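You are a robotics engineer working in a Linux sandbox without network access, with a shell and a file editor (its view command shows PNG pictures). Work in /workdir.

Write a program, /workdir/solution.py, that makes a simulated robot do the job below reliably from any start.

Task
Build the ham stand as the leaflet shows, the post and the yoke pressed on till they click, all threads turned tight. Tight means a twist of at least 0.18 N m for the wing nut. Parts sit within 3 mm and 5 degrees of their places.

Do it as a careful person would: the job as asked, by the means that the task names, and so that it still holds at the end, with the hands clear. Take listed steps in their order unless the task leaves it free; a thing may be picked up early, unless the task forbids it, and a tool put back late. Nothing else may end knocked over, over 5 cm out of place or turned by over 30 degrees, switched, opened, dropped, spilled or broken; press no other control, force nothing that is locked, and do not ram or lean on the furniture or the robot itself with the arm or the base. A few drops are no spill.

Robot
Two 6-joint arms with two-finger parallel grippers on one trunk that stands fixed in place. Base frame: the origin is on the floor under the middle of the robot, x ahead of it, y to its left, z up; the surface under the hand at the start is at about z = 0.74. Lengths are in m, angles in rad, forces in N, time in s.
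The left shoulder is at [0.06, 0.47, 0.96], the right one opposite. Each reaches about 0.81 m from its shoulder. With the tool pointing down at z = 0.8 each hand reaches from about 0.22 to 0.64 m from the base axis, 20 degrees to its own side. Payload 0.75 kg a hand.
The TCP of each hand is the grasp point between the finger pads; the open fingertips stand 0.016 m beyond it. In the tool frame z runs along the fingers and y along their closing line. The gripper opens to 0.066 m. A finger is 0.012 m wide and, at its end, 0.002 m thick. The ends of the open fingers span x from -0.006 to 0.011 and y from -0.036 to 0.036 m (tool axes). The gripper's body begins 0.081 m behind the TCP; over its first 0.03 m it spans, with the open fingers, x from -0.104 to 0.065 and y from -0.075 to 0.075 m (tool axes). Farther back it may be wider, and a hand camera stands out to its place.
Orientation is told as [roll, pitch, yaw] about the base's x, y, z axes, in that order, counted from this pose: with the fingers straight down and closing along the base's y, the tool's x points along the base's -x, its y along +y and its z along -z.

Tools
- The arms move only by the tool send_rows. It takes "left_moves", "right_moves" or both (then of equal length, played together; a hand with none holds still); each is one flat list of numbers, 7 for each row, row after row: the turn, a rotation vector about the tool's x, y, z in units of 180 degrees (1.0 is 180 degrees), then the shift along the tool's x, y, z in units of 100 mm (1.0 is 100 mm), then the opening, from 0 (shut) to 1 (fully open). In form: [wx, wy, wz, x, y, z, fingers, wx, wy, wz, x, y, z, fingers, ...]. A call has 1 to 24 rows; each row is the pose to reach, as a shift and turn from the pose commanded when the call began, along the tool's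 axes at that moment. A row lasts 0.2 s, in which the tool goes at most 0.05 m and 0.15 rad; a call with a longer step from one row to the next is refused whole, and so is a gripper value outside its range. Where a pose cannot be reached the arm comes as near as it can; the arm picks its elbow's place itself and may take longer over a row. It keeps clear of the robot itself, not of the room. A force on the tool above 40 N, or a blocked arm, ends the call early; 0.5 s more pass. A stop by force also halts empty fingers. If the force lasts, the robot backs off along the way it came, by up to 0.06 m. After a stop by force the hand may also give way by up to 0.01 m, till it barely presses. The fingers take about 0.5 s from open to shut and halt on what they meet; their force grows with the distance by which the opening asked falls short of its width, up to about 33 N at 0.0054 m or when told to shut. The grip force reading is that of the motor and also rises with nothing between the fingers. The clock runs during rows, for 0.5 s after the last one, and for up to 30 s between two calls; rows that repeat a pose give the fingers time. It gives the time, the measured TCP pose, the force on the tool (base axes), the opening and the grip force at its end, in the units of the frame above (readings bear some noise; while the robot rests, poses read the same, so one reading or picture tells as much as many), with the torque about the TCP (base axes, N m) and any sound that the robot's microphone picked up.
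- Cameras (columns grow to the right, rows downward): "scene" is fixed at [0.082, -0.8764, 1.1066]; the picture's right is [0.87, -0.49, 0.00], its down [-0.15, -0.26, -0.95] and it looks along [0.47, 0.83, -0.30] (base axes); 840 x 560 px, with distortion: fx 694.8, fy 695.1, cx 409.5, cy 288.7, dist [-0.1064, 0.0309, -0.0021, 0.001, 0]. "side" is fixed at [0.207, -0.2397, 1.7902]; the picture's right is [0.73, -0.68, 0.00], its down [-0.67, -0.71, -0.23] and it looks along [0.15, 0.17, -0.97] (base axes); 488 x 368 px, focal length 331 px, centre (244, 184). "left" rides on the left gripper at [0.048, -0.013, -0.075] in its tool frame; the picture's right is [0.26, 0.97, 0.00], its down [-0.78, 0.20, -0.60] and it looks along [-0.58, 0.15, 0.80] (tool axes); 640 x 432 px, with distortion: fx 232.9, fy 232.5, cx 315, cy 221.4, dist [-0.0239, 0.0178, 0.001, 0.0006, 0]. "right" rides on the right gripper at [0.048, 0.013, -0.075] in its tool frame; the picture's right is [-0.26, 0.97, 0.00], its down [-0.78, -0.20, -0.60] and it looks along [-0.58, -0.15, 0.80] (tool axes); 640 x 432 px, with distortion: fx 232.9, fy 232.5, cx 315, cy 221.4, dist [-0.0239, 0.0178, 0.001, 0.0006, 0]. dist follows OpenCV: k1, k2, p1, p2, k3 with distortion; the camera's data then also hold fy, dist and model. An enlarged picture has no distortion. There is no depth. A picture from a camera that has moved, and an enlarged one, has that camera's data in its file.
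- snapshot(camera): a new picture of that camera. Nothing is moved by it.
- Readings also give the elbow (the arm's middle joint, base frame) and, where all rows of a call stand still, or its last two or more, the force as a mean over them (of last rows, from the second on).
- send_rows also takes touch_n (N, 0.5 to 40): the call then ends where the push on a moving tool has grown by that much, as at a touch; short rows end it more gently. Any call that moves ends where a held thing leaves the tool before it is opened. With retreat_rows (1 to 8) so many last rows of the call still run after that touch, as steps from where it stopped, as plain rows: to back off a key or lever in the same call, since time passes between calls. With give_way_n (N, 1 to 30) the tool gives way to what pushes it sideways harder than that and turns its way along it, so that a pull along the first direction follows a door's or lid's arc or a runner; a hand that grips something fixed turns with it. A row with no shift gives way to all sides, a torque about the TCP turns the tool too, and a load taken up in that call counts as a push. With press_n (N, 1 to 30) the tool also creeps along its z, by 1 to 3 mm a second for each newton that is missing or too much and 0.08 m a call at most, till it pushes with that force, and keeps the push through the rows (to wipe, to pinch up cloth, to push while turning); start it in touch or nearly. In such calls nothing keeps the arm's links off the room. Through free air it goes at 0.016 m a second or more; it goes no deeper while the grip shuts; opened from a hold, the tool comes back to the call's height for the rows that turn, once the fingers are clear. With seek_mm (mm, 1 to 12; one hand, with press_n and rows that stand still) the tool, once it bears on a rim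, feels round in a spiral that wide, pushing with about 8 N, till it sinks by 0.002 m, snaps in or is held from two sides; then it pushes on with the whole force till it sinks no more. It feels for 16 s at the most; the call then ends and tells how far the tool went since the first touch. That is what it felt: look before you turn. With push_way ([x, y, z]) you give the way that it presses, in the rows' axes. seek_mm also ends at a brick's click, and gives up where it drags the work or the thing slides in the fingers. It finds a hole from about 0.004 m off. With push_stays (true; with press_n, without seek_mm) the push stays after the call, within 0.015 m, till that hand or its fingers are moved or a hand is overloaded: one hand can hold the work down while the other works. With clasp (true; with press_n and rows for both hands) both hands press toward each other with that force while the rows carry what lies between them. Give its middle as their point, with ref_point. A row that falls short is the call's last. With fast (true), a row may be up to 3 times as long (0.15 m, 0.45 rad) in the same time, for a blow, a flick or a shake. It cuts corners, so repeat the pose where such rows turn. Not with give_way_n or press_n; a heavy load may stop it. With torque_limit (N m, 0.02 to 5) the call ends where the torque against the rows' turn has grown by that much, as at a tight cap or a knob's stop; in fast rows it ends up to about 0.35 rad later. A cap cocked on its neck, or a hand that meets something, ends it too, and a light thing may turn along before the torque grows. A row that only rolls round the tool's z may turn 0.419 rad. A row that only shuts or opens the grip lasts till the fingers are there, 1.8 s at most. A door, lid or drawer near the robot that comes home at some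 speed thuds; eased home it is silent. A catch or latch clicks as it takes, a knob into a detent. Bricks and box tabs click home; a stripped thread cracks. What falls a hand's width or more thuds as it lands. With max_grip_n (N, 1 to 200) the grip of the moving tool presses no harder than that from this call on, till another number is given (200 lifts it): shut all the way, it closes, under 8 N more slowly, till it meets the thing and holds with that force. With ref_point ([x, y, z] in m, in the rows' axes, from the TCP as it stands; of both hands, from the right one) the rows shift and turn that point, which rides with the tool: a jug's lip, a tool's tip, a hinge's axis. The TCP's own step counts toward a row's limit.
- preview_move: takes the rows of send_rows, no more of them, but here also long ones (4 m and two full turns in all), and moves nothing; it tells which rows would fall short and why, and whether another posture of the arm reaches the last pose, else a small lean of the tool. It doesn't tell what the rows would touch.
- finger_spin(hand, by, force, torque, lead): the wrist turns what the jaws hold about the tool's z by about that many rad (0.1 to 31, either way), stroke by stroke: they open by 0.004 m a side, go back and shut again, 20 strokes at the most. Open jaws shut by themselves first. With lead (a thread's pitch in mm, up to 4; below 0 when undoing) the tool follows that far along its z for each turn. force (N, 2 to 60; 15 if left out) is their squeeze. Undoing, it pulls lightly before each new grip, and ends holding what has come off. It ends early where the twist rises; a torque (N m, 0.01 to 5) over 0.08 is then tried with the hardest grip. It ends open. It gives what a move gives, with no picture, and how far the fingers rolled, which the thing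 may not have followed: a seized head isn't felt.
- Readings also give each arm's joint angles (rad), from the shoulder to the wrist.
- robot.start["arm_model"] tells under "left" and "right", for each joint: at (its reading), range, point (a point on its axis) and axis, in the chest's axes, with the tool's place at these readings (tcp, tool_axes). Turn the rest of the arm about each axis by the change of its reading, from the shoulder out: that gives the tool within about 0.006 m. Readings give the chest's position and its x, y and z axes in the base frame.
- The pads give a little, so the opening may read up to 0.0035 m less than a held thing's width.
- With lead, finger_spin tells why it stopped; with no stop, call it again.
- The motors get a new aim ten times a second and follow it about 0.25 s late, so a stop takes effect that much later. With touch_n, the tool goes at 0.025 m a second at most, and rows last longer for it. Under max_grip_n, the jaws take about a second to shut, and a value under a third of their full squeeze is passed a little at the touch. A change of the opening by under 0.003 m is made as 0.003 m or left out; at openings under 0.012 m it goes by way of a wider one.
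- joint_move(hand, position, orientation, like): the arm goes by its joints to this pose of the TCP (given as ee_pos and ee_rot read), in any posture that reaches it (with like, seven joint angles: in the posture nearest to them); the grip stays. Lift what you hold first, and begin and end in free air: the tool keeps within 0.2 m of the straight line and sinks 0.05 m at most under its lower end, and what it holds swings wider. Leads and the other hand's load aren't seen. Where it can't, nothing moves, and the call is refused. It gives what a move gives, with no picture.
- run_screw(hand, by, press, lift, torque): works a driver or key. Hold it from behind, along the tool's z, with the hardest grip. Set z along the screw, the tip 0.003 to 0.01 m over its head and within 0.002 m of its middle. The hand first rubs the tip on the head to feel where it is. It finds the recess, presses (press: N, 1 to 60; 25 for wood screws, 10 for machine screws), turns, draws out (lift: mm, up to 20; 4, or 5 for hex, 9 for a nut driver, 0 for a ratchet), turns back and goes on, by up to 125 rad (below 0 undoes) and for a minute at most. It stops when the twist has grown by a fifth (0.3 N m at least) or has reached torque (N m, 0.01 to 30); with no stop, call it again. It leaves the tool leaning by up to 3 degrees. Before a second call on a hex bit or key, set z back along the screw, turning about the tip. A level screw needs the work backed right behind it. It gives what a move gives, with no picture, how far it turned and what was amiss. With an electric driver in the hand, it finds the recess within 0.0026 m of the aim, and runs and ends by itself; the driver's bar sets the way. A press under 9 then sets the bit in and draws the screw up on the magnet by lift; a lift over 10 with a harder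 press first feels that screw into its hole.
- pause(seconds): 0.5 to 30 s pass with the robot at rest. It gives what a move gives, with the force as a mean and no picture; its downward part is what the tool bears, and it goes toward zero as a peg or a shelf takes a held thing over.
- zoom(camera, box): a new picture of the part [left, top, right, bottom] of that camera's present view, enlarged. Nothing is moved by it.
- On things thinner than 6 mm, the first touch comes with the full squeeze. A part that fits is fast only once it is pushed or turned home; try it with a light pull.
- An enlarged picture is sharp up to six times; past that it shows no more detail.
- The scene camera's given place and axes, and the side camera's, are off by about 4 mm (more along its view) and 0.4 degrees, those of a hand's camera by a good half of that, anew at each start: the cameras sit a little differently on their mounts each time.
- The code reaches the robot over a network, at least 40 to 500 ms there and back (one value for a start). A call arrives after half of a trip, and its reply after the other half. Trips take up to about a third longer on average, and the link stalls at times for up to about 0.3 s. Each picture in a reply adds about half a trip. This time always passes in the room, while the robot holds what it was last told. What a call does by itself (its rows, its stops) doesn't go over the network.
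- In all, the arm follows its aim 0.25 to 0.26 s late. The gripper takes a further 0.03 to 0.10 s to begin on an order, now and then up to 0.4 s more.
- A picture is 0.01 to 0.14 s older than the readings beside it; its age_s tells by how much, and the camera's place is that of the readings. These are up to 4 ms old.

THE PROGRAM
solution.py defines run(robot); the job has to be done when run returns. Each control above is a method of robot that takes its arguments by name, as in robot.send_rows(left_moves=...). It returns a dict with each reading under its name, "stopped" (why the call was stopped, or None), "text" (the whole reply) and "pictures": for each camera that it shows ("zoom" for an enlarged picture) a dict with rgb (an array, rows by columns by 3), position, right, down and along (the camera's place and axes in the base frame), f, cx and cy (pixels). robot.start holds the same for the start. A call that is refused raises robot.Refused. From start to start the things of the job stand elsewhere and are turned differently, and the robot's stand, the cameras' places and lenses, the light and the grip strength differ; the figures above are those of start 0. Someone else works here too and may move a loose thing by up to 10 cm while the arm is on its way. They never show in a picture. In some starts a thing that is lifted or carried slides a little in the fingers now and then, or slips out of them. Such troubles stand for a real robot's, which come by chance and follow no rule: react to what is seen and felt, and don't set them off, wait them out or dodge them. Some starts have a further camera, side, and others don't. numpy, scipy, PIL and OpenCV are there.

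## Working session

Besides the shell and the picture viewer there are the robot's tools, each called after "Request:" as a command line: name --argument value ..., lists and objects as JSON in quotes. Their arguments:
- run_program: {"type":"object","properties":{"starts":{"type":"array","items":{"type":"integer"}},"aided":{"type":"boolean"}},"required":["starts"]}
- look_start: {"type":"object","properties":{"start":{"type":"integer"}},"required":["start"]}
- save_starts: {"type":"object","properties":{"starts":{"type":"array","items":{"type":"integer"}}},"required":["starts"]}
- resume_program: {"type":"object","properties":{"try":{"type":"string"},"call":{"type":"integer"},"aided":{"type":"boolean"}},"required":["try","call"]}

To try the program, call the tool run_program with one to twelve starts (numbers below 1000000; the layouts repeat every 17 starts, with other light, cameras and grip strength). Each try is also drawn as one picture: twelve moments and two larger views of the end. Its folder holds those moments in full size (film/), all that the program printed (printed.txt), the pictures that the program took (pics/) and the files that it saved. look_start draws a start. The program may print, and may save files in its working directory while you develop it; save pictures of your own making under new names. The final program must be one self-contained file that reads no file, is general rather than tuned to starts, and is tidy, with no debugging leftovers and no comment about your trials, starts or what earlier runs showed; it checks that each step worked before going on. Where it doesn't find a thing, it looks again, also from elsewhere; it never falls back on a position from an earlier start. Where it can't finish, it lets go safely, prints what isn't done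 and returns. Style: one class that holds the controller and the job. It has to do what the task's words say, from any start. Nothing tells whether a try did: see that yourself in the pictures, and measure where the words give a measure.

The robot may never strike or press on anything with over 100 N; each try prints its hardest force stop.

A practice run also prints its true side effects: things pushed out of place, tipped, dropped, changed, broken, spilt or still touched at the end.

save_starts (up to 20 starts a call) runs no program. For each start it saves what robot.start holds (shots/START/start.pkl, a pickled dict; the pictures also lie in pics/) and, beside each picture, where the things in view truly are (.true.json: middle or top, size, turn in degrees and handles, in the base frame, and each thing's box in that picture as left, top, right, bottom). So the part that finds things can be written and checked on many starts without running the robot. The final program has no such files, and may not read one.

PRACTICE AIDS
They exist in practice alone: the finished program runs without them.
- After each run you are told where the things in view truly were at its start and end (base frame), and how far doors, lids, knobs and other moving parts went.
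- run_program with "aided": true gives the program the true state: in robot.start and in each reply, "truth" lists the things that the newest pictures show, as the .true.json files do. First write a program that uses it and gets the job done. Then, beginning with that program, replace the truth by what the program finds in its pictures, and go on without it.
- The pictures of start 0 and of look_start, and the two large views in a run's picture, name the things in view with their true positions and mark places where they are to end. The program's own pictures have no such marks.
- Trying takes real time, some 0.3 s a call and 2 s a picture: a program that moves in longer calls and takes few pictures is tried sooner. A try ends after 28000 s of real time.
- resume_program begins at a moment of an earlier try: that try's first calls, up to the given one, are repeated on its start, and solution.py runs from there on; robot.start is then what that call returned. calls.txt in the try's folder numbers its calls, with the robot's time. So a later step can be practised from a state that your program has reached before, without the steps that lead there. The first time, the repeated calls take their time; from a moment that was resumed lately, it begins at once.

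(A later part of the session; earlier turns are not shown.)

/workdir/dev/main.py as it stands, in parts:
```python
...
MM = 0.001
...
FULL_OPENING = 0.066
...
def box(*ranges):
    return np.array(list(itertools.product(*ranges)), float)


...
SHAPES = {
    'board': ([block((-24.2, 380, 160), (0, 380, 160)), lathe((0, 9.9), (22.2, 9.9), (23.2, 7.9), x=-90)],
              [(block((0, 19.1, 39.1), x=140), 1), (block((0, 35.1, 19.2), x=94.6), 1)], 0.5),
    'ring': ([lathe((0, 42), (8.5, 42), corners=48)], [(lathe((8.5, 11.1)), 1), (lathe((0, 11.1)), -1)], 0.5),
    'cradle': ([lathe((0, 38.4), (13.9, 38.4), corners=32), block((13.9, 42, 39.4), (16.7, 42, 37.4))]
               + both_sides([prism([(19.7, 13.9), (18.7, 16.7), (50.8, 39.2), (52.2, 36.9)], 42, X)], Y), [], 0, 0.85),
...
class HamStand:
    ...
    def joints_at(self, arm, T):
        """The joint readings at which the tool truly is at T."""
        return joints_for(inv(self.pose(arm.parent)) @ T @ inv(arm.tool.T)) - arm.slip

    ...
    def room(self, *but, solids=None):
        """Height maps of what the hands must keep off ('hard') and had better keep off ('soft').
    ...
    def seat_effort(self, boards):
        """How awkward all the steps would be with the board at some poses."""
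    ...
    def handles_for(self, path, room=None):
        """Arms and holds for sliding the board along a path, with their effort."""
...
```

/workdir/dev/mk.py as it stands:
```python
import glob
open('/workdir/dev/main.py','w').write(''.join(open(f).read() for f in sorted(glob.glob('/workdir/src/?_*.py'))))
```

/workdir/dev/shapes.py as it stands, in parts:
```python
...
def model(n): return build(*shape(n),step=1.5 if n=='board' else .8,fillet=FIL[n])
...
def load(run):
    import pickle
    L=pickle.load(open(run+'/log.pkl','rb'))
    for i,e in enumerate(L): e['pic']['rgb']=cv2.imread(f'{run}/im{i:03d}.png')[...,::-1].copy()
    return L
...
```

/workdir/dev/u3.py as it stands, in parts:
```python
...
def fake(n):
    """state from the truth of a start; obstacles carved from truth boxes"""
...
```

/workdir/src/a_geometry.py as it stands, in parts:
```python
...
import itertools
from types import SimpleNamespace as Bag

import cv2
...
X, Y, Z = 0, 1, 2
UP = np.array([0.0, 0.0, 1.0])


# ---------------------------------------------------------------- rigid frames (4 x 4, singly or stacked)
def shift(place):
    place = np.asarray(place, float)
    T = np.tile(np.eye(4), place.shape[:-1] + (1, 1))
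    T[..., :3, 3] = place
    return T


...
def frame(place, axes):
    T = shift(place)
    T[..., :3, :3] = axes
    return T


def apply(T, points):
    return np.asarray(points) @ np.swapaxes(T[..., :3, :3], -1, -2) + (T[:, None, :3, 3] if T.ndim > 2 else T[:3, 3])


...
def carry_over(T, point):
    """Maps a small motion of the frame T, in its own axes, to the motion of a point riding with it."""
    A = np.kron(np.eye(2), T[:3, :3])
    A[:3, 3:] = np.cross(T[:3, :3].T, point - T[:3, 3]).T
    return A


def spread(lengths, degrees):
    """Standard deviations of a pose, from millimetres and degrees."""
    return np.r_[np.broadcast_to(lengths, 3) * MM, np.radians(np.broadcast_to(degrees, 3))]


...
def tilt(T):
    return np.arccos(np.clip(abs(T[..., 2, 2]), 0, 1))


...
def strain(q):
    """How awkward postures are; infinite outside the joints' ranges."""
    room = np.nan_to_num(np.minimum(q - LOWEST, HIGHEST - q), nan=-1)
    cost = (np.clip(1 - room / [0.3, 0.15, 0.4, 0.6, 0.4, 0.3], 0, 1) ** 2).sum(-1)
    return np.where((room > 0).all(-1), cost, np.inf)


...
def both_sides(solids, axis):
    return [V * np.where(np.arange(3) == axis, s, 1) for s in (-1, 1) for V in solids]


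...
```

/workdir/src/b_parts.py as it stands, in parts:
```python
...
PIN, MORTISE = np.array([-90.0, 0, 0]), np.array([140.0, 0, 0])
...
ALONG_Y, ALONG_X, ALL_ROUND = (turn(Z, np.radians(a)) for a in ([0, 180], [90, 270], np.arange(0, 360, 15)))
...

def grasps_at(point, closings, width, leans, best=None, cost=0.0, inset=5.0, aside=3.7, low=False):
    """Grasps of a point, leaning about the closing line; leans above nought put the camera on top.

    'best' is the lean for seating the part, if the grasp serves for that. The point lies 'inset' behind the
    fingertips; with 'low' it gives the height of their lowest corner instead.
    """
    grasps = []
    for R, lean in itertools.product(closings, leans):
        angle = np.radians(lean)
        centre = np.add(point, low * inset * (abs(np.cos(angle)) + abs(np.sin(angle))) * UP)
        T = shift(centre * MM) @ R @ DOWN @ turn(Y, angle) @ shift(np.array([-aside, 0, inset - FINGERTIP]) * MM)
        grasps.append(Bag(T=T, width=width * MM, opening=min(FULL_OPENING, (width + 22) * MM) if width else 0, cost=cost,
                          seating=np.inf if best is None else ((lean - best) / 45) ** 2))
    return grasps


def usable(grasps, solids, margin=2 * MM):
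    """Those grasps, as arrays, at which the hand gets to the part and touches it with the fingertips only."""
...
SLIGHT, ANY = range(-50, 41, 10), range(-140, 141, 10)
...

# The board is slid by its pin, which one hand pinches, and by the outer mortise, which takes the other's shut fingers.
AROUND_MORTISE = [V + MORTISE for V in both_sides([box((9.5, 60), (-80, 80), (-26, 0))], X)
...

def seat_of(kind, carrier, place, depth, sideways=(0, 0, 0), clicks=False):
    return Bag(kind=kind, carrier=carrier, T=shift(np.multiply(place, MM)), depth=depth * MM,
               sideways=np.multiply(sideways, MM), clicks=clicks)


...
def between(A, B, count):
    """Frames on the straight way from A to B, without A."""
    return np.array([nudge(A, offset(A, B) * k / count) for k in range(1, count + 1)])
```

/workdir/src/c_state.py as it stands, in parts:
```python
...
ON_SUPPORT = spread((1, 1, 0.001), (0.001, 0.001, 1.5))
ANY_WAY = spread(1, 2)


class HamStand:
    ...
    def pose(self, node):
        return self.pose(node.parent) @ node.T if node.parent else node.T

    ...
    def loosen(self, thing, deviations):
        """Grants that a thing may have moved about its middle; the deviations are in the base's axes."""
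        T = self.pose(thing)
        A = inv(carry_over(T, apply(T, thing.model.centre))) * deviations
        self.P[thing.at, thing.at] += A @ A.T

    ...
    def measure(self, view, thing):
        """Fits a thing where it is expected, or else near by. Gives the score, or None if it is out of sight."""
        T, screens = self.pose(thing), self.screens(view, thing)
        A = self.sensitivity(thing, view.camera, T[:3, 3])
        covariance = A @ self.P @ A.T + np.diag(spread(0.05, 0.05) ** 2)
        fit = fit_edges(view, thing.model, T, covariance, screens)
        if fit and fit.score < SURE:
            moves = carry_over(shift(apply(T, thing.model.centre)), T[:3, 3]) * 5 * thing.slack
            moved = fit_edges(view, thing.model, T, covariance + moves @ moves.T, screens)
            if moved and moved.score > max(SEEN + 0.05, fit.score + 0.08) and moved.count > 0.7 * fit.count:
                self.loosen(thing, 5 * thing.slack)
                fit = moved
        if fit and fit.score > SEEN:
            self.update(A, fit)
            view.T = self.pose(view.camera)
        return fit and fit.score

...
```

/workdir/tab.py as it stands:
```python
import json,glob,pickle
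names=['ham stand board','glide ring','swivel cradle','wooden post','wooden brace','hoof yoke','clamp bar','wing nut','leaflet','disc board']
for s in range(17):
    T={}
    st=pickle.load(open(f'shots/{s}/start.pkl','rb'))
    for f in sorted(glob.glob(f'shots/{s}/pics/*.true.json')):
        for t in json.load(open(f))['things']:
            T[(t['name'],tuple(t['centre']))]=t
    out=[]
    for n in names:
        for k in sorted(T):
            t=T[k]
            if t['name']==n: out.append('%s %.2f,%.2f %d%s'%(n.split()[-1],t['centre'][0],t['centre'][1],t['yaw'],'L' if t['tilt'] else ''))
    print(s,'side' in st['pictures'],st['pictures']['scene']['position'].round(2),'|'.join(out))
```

View /workdir/start0/pics/000_scene.png

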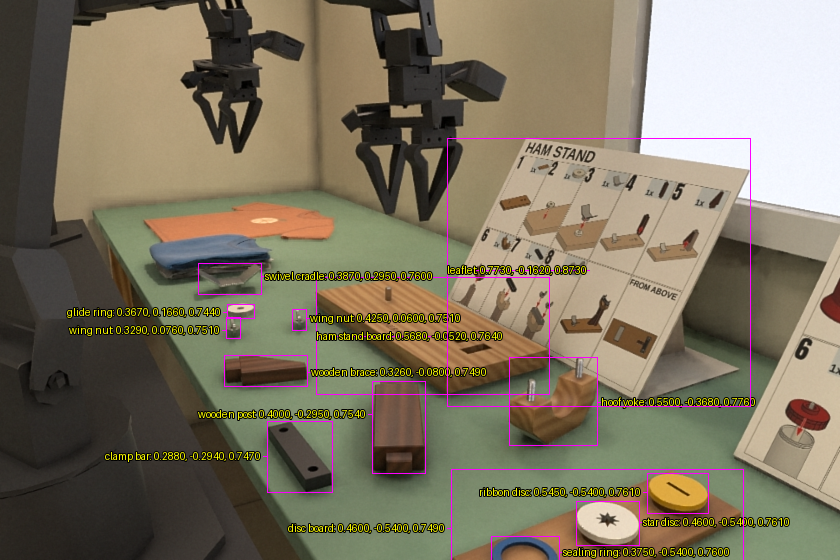

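```bash
cd /workdir; python3 - <<'E'
import re
p='src/a_geometry.py'; s=open(p).read()
s=s.replace("from types import SimpleNamespace as Bag\n","from types import SimpleNamespace\n")
s=s.replace("UP = np.array([0.0, 0.0, 1.0])\n","UP = np.array([0.0, 0.0, 1.0])\nBag = type('Bag', (SimpleNamespace,), dict(__eq__=object.__eq__, __ne__=object.__ne__, __hash__=object.__hash__))\n")
open(p,'w').write(s)
E
python3 dev/mk.py; cd dev; time python3 u3.py; python3 ../tab.py | head -60
```

```text
import 1.0452752113342285 {'ring': 10, 'cradle': 10, 'post': 73, 'brace': 130, 'yoke': 42, 'bar': 30, 'nut': 11} [240, 150]
0 2.6s cost 4.3 post [ 0.48 -0.28] turn 0 seat 1.0 ['post', 'nut'] [0.2, 0.0]
1 3.1s cost 4.7 post [ 0.42 -0.28] turn -8 seat 1.1 ['post', 'yoke'] [0.1, 0.0]
2 3.3s cost 5.0 post [ 0.44 -0.2 ] turn -16 seat 2.7 ['post'] [0.1, 0.1]
3 2.3s cost 6.2 post [ 0.46 -0.26] turn 8 seat 0.9 ['post', 'brace', 'yoke'] [1.1, 0.1]
4 3.7s cost 4.3 post [ 0.46 -0.18] turn -8 seat 3.5 [] [0.1, 0.1]
5 3.3s cost 4.3 post [ 0.4  -0.14] turn -8 seat 0.9 ['post', 'brace'] [0.0, 0.1]
6 none [True, True, True, True, True, True, True, True, True]
7 2.4s cost 6.7 post [ 0.44 -0.2 ] turn -24 seat 2.7 ['post', 'brace'] [1.1, 0.0]
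8 none [True, True, True, True, True, True, True, True, True]
9 3.0s cost 4.2 post [0.4  0.14] turn 8 seat 0.9 ['post', 'brace'] [0.0, 0.0]
10 3.2s cost 5.8 post [ 0.4  -0.12] turn -16 seat 1.0 ['post', 'brace', 'yoke'] [0.1, 0.2]
11 3.5s cost 4.3 post [ 0.38 -0.12] turn -8 seat 0.8 ['post', 'brace'] [0.0, 0.1]
12 none [True, True, True, True, True, True, True, True, True]
13 3.0s cost 5.3 post [ 0.42 -0.18] turn -8 seat 2.3 ['post', 'brace'] [0.1, 0.0]
14 3.3s cost 3.6 post [ 0.48 -0.26] turn 0 seat 1.3 ['post'] [0.1, 0.0]
15 3.3s cost 3.6 post [ 0.4 -0.1] turn -24 seat 1.4 ['post'] [0.0, 0.1]
16 3.1s cost 4.3 post [ 0.38 -0.12] turn -16 seat 0.8 ['post', 'brace'] [0.0, 0.1]
real	1m16.018s
user	1m10.350s
sys	0m5.765s
Traceback (most recent call last):
  File "/workdir/dev/../tab.py", line 5, in <module>
    st=pickle.load(open(f'shots/{s}/start.pkl','rb'))
                   ~~~~^^^^^^^^^^^^^^^^^^^^^^^^^^^^^
FileNotFoundError: [Errno 2] No such file or directory: 'shots/0/start.pkl'
```

View /workdir/pics/a.png

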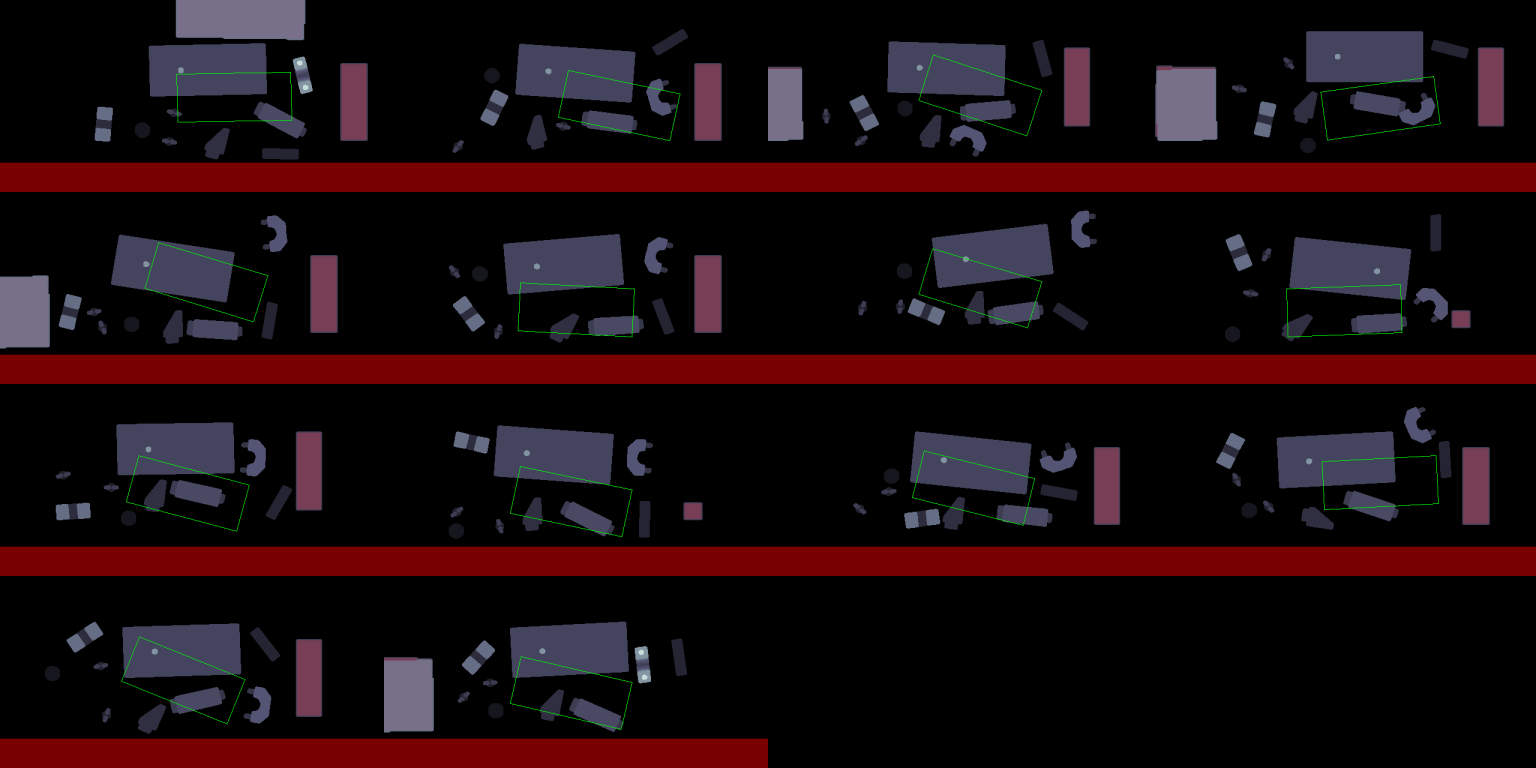

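```bash
cd /workdir; python3 tab.py | cut -c1-260 | head -40; cat shots/6/pics/000_side.true.json | python3 -c "
import json,sys
d=json.load(sys.stdin); print(d.keys())
for t in d['things']: print({k:v for k,v in t.items() if k!='box'})"
```

```text
0 True [ 0.08 -0.88  1.11] board 0.57,-0.05 -89|ring 0.37,0.17 39|cradle 0.39,0.29 -95|post 0.40,-0.29 -118L|brace 0.33,-0.08 -104L|yoke 0.55,-0.37 -77|bar 0.29,-0.29 -1|nut 0.33,0.08 80|nut 0.42,0.06 73|leaflet 0.77,-0.16 -91|board 0.46,-0.54 -90
1 True [0.26 0.88 1.27] board 0.56,0.00 -94|ring 0.55,0.28 139|cradle 0.44,0.27 -116|post 0.39,-0.11 -97L|brace 0.36,0.14 -76L|yoke 0.48,-0.28 -72L|bar 0.66,-0.31 -148|nut 0.31,0.39 -39|nut 0.38,0.04 76|board 0.46,-0.44 -90
2 True [0.24 0.97 1.16] board 0.57,0.05 -92|ring 0.44,0.18 47|cradle 0.42,0.32 118|post 0.43,-0.09 -85L|brace 0.36,0.10 -94L|yoke 0.34,-0.03 156L|bar 0.61,-0.27 105|nut 0.33,0.33 -53|nut 0.41,0.45 -178|board 0.51,-0.39 -90
3 True [ 0.21 -0.88  1.14] board 0.61,-0.07 -90|ring 0.32,0.12 -98|cradle 0.40,0.26 -103|post 0.46,-0.11 80L|brace 0.45,0.13 -102L|yoke 0.43,-0.24 27L|bar 0.64,-0.35 165|nut 0.51,0.35 -102|nut 0.59,0.18 39|board 0.51,-0.49 -90
4 True [0.15 0.97 1.07] board 0.55,0.07 -99|ring 0.36,0.20 -178|cradle 0.40,0.41 -104|post 0.34,-0.07 -94L|brace 0.35,0.07 -88L|yoke 0.66,-0.27 95L|bar 0.37,-0.26 -100|nut 0.35,0.30 -158|nut 0.40,0.33 -79|board 0.46,-0.44 -90
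5 True [0.16 0.88 1.21] board 0.56,0.04 -85|ring 0.53,0.32 -22|cradle 0.40,0.36 127|post 0.35,-0.13 -86L|brace 0.35,0.04 -117L|yoke 0.59,-0.27 -103L|bar 0.39,-0.29 -69|nut 0.34,0.26 162|nut 0.54,0.41 -141|board 0.46,-0.44 -90
6 True [0.14 1.26 1.2 ] board 0.62,0.09 -89|ring 0.65,0.42 -36|cradle 0.52,0.36 -63|post 0.49,-0.07 -93L|brace 0.43,0.10 -114L|yoke 0.60,-0.25 -172L|bar 0.39,-0.11 -34|nut 0.48,0.25 123|nut 0.53,0.45 -108|board 0.56,-0.39 -90
7 True [0.17 0.87 1.07] board 0.59,-0.11 -83|ring 0.54,0.19 70|cradle 0.40,0.11 158|post 0.40,-0.18 -82L|brace 0.41,-0.05 -87L|yoke 0.68,-0.41 -88L|bar 0.39,-0.37 -33|nut 0.41,0.33 163|nut 0.42,0.20 175
8 True [0.06 0.9  1.11] board 0.59,0.10 -91|ring 0.49,0.46 21|cradle 0.38,0.23 -106|post 0.36,-0.05 -104L|brace 0.40,0.14 -81L|yoke 0.52,-0.18 -143L|bar 0.64,-0.25 3|nut 0.38,0.37 -82|nut 0.45,0.37 -98|board 0.51,-0.39 -90
9 True [0.16 0.88 1.08] board 0.55,-0.02 84|ring 0.33,0.37 -146|cradle 0.60,0.35 112|post 0.36,-0.12 -86L|brace 0.36,0.16 -124L|yoke 0.43,-0.29 134L|bar 0.67,-0.30 -89|nut 0.46,0.31 -98|nut 0.59,0.26 151
10 True [-0.08  1.12  1.43] board 0.58,0.06 -89|ring 0.35,0.21 -171|cradle 0.38,0.40 -176|post 0.44,-0.02 -103L|brace 0.43,0.12 -96L|yoke 0.56,-0.20 87L|bar 0.41,-0.29 -120|nut 0.46,0.27 88|nut 0.50,0.43 -74|board 0.51,-0.39 -90
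11 True [0.14 0.88 1.22] board 0.56,0.07 -94|ring 0.31,0.40 -161|cradle 0.61,0.35 -12|post 0.35,-0.04 -116L|brace 0.37,0.15 -87L|yoke 0.56,-0.21 -93L|bar 0.35,-0.23 -91|nut 0.33,0.26 -167|nut 0.37,0.40 -52
12 True [-0.18 -0.48  1.21] board 0.55,0.18 -90|ring 0.30,0.30 -121|cradle 0.39,0.29 -4|post 0.35,0.03 -91L|brace 0.39,0.18 -85L|yoke 0.47,-0.09 -77L|bar 0.40,-0.23 -74|nut 0.38,0.45 25|nut 0.68,0.36 -178|board 0.46,-0.34 -90
13 True [ 0.22 -0.89  1.05] board 0.54,-0.04 -96|ring 0.49,0.23 175|cradle 0.35,0.13 -173|post 0.36,-0.21 -96L|brace 0.37,0.02 -95L|yoke 0.55,-0.33 18L|bar 0.44,-0.33 -10|nut 0.39,0.34 50|nut 0.44,0.24 -86|board 0.46,-0.49 -90
14 True [-0.1   1.02  1.35] board 0.55,0.03 -87|ring 0.38,0.32 76|cradle 0.58,0.38 63|post 0.40,-0.09 -108L|brace 0.35,0.09 -98L|yoke 0.66,-0.25 -65L|bar 0.55,-0.34 -87|nut 0.39,0.25 39|nut 0.48,0.36 24|board 0.46,-0.44 -90
15 True [0.24 0.98 1.19] board 0.55,0.04 -88|ring 0.48,0.47 39|cradle 0.60,0.36 -146|post 0.39,-0.02 -77L|brace 0.33,0.14 -113L|yoke 0.37,-0.22 82L|bar 0.57,-0.24 128|nut 0.34,0.29 163|nut 0.50,0.30 -83|board 0.46,-0.39 -90
16 True [0.05 0.72 1.22] board 0.56,0.02 -87|ring 0.35,0.27 85|cradle 0.53,0.33 -132|post 0.34,-0.07 -114L|brace 0.37,0.08 -102L|yoke 0.51,-0.22 -83|bar 0.53,-0.34 -81|nut 0.40,0.38 133|nut 0.45,0.29 -88
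dict_keys(['time_s', 'things'])
{'name': 'ham stand board', 'centre': [0.624, 0.088, 0.764], 'size': [0.38, 0.16, 0.049], 'yaw': -89.0, 'tilt': 0, 'foot_top_z': [0.74, 0.789]}
{'name': 'glide ring', 'centre': [0.654, 0.423, 0.744], 'size': [0.042, 0.042, 0.009], 'yaw': -36.0, 'tilt': 0, 'foot_top_z': [0.74, 0.749]}
{'name': 'swivel cradle', 'centre': [0.523, 0.362, 0.76], 'size': [0.042, 0.105, 0.039], 'yaw': -63.0, 'tilt': 0, 'foot_top_z': [0.74, 0.779]}
{'name': 'wooden brace', 'centre': [0.428, 0.104, 0.749], 'size': [0.056, 0.018, 0.099], 'yaw': -114.0, 'tilt': 90, 'foot_top_z': [0.74, 0.758]}
{'name': 'clamp bar', 'centre': [0.388, -0.113, 0.747], 'size': [0.026, 0.112, 0.014], 'yaw': -34.0, 'tilt': 0, 'foot_top_z': [0.74, 0.754]}
{'name': 'wooden post', 'centre': [0.486, -0.073, 0.754], 'size': [0.028, 0.05, 0.174], 'yaw': -93.0, 'tilt': 90, 'foot_top_z': [0.74, 0.768]}
{'name': 'hoof yoke', 'centre': [0.598, -0.248, 0.756], 'size': [0.032, 0.112, 0.072], 'yaw': -172.0, 'tilt': 90, 'foot_top_z': [0.74, 0.772]}
{'name': 'wing nut', 'centre': [0.48, 0.254, 0.751], 'size': [0.039, 0.02, 0.023], 'yaw': 123.0, 'tilt': 0, 'foot_top_z': [0.74, 0.763]}
{'name': 'wing nut', 'centre': [0.53, 0.452, 0.751], 'size': [0.039, 0.02, 0.023], 'yaw': -108.0, 'tilt': 0, 'foot_top_z': [0.74, 0.763]}
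{'name': 'sealing ring', 'centre': [0.475, -0.39, 0.76], 'size': [0.05, 0.05, 0.004], 'yaw': 90.0, 'tilt': 0, 'foot_top_z': [0.758, 0.762]}
{'name': 'star disc', 'centre': [0.56, -0.39, 0.761], 'size': [0.05, 0.05, 0.006], 'yaw': 90.0, 'tilt': 0, 'foot_top_z': [0.758, 0.764]}
{'name': 'disc board', 'centre': [0.56, -0.39, 0.749], 'size': [0.08, 0.25, 0.018], 'yaw': -90.0, 'tilt': 0, 'foot_top_z': [0.74, 0.758]}
```

```bash
cd /workdir/dev; cat > u4.py <<'E'
from u3 import *
for n in (6,8,12):
    s=fake(n); B=s.pose(s.board); print(n,apply(B,MORTISE*MM),apply(B,PIN*MM),[c.cost for c in s.handles_for(B[None])])
    for x,y in((.38,-.06),(.38,-.12),(.42,-.18),(.34,0)):
        G=shift(np.r_[[x,y]-apply(B,MORTISE*MM)[:2],0])@B
        print('  ',x,y,s.seat_effort(G[None]),[c.cost for c in s.handles_for(np.r_[B[None],between(B,G,8)])])
    a=s.arms[1]; T=B@HANDLES[1].T; q=s.joints_at(a,T); print(np.isfinite(q).all(1).sum(),np.isfinite(strain(q)).sum(), np.degrees(tilt(T)).max())
E
python3 u4.py
```

```text
import 1.0178914070129395 {'ring': 10, 'cradle': 10, 'post': 73, 'brace': 130, 'yoke': 42, 'bar': 30, 'nut': 11} [240, 150]
6 [ 0.63 -0.05  0.77] [0.62 0.18 0.77] [np.float64(0.06092348395734167), np.float64(inf)]
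   0.38 -0.06 [inf] [np.float64(0.13707783890401867), np.float64(inf)]
   0.38 -0.12 [0.92] [np.float64(0.06144537428833468), np.float64(inf)]
   0.42 -0.18 [1.38] [np.float64(0.06092348395734167), np.float64(inf)]
   0.34 0 [inf] [np.float64(0.1681366633682694), np.float64(inf)]
0 0 29.99999999999998
8 [ 0.59 -0.04  0.77] [0.59 0.19 0.77] [np.float64(0.015230870989335467), np.float64(inf)]
   0.38 -0.06 [inf] [np.float64(0.018508942777280196), np.float64(inf)]
   0.38 -0.12 [0.88] [np.float64(0.015230870989335467), np.float64(inf)]
   0.42 -0.18 [1.58] [np.float64(0.015230870989335467), np.float64(inf)]
   0.34 0 [inf] [np.float64(0.0555880663832833), np.float64(inf)]
1 0 29.99999999999998
12 [0.55 0.04 0.77] [0.55 0.27 0.77] [np.float64(0.0), np.float64(inf)]
   0.38 -0.06 [inf] [np.float64(0.0), np.float64(inf)]
   0.38 -0.12 [0.9] [np.float64(0.0), np.float64(inf)]
   0.42 -0.18 [1.71] [np.float64(0.0), np.float64(inf)]
   0.34 0 [inf] [np.float64(0.0), np.float64(inf)]
0 0 29.99999999999998
```

```bash
cd /workdir; python3 - <<'E'
p='src/b_parts.py'; s=open(p).read()
s=s.replace("aside=3.7, low=False):","aside=3.7, low=False, play=22):")
s=s.replace("opening=min(FULL_OPENING, (width + 22) * MM) if width else 0, cost=cost,","opening=min(FULL_OPENING, (width + play) * MM), cost=cost,")
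a=s.index("# The board is slid by its pin"); b=s.index("def seat_of")
s=s[:a]+'''# The board is slid by its pin and by the wall between its end and the outer mortise.
END_OF_BOARD = ([box(span, (-80, 80), (-26, 0)) for span in ((60, 130.5), (149.5, 190))]
                + both_sides([box((130, 150), (19.5, 80), (-26, 0))], Y))
HANDLES = [usable(grasps_at(PIN + (0, 0, 6), ALL_ROUND, 9.9, SLIGHT, low=True), SHAPES['board'][0]),
           usable(sum((grasps_at((169.8, y, -11), ALONG_X, 40.5, range(-50, 51, 10), cost=abs(y) / 40, low=True, play=12)
                       for y in (-8, -4, 0, 4, 8)), []), END_OF_BOARD, 3 * MM)]


'''+s[b:]
open(p,'w').write(s)
p='src/c_state.py'; s=open(p).read()
s=s.replace('''the deviations are in the base's axes."""
        T = self.pose(thing)
        A = inv(carry_over(T, apply(T, thing.model.centre))) * deviations''','''the deviations are in the axes of what bears it."""
        A = inv(carry_over(thing.T, apply(thing.T, thing.model.centre))) * deviations''')
s=s.replace('''            moves = carry_over(shift(apply(T, thing.model.centre)), T[:3, 3]) * 5 * thing.slack
''','''            axes = (T @ inv(thing.T))[:3, :3]
            moves = carry_over(frame(apply(T, thing.model.centre), axes), T[:3, 3]) * 5 * thing.slack
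''')
s=s.replace("ANY_WAY = spread(1, 2)\n","IN_HAND = spread((1, 0.2, 1), (0.6, 2, 0.6))\nANY_WAY = spread(1, 2)\n")
open(p,'w').write(s)
E
python3 dev/mk.py; cd dev; cat > u4.py <<'E'
from u3 import *
print(np.unique(np.degrees(tilt(HANDLES[1].T)).round(),return_counts=True))
for n in range(17):
    s=fake(n); B=s.pose(s.board); print(n,apply(B,MORTISE*MM),[(round(float(c.cost),2),round(np.degrees(tilt(c.hold)))) for c in s.handles_for(B[None])],[round(float(c.cost),2) for c in s.handles_for(B[None],s.room(s.board))])
E
python3 u4.py
```

```text
import 0.8509960174560547 {'ring': 10, 'cradle': 10, 'post': 73, 'brace': 130, 'yoke': 42, 'bar': 30, 'nut': 11} [240, 59]
(array([ 0., 10., 20., 30., 40.]), array([10, 17, 14, 14,  4]))
0 [ 0.57 -0.19  0.77] [(0.14, 30), (0.0, 0)] [0.14, 0.02]
1 [ 0.55 -0.14  0.77] [(0.06, 20), (0.0, 0)] [0.06, 0.0]
2 [ 0.57 -0.09  0.77] [(0.06, 20), (0.06, 20)] [0.06, 0.06]
3 [ 0.61 -0.21  0.77] [(1.07, 40), (0.02, 10)] [1.07, 0.02]
4 [ 0.52 -0.07  0.77] [(0.02, 10), (0.02, 10)] [0.02, 0.02]
5 [ 0.57 -0.1   0.77] [(0.02, 10), (0.06, 20)] [0.02, 0.06]
6 [ 0.63 -0.05  0.77] [(0.06, 20), (inf, 10)] [0.06, inf]
7 [ 0.61 -0.25  0.77] [(1.09, 40), (0.02, 10)] [1.09, 0.02]
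8 [ 0.59 -0.04  0.77] [(0.02, 10), (0.57, 40)] [0.02, 0.57]
9 [0.56 0.12 0.77] [(0.02, 10), (0.02, 10)] [0.02, 0.02]
10 [ 0.59 -0.08  0.77] [(0.06, 20), (0.14, 30)] [0.06, 0.14]
11 [ 0.55 -0.06  0.77] [(0.02, 10), (0.07, 20)] [0.02, 0.07]
12 [0.55 0.04 0.77] [(0.0, 0), (inf, 10)] [0.0, inf]
13 [ 0.52 -0.17  0.77] [(0.07, 20), (0.0, 0)] [0.07, 0.0]
14 [ 0.56 -0.11  0.77] [(0.02, 10), (0.02, 10)] [0.02, 0.02]
15 [ 0.56 -0.1   0.77] [(0.02, 10), (0.02, 10)] [0.02, 0.02]
16 [ 0.56 -0.12  0.77] [(0.03, 10), (0.02, 10)] [0.03, 0.02]
```

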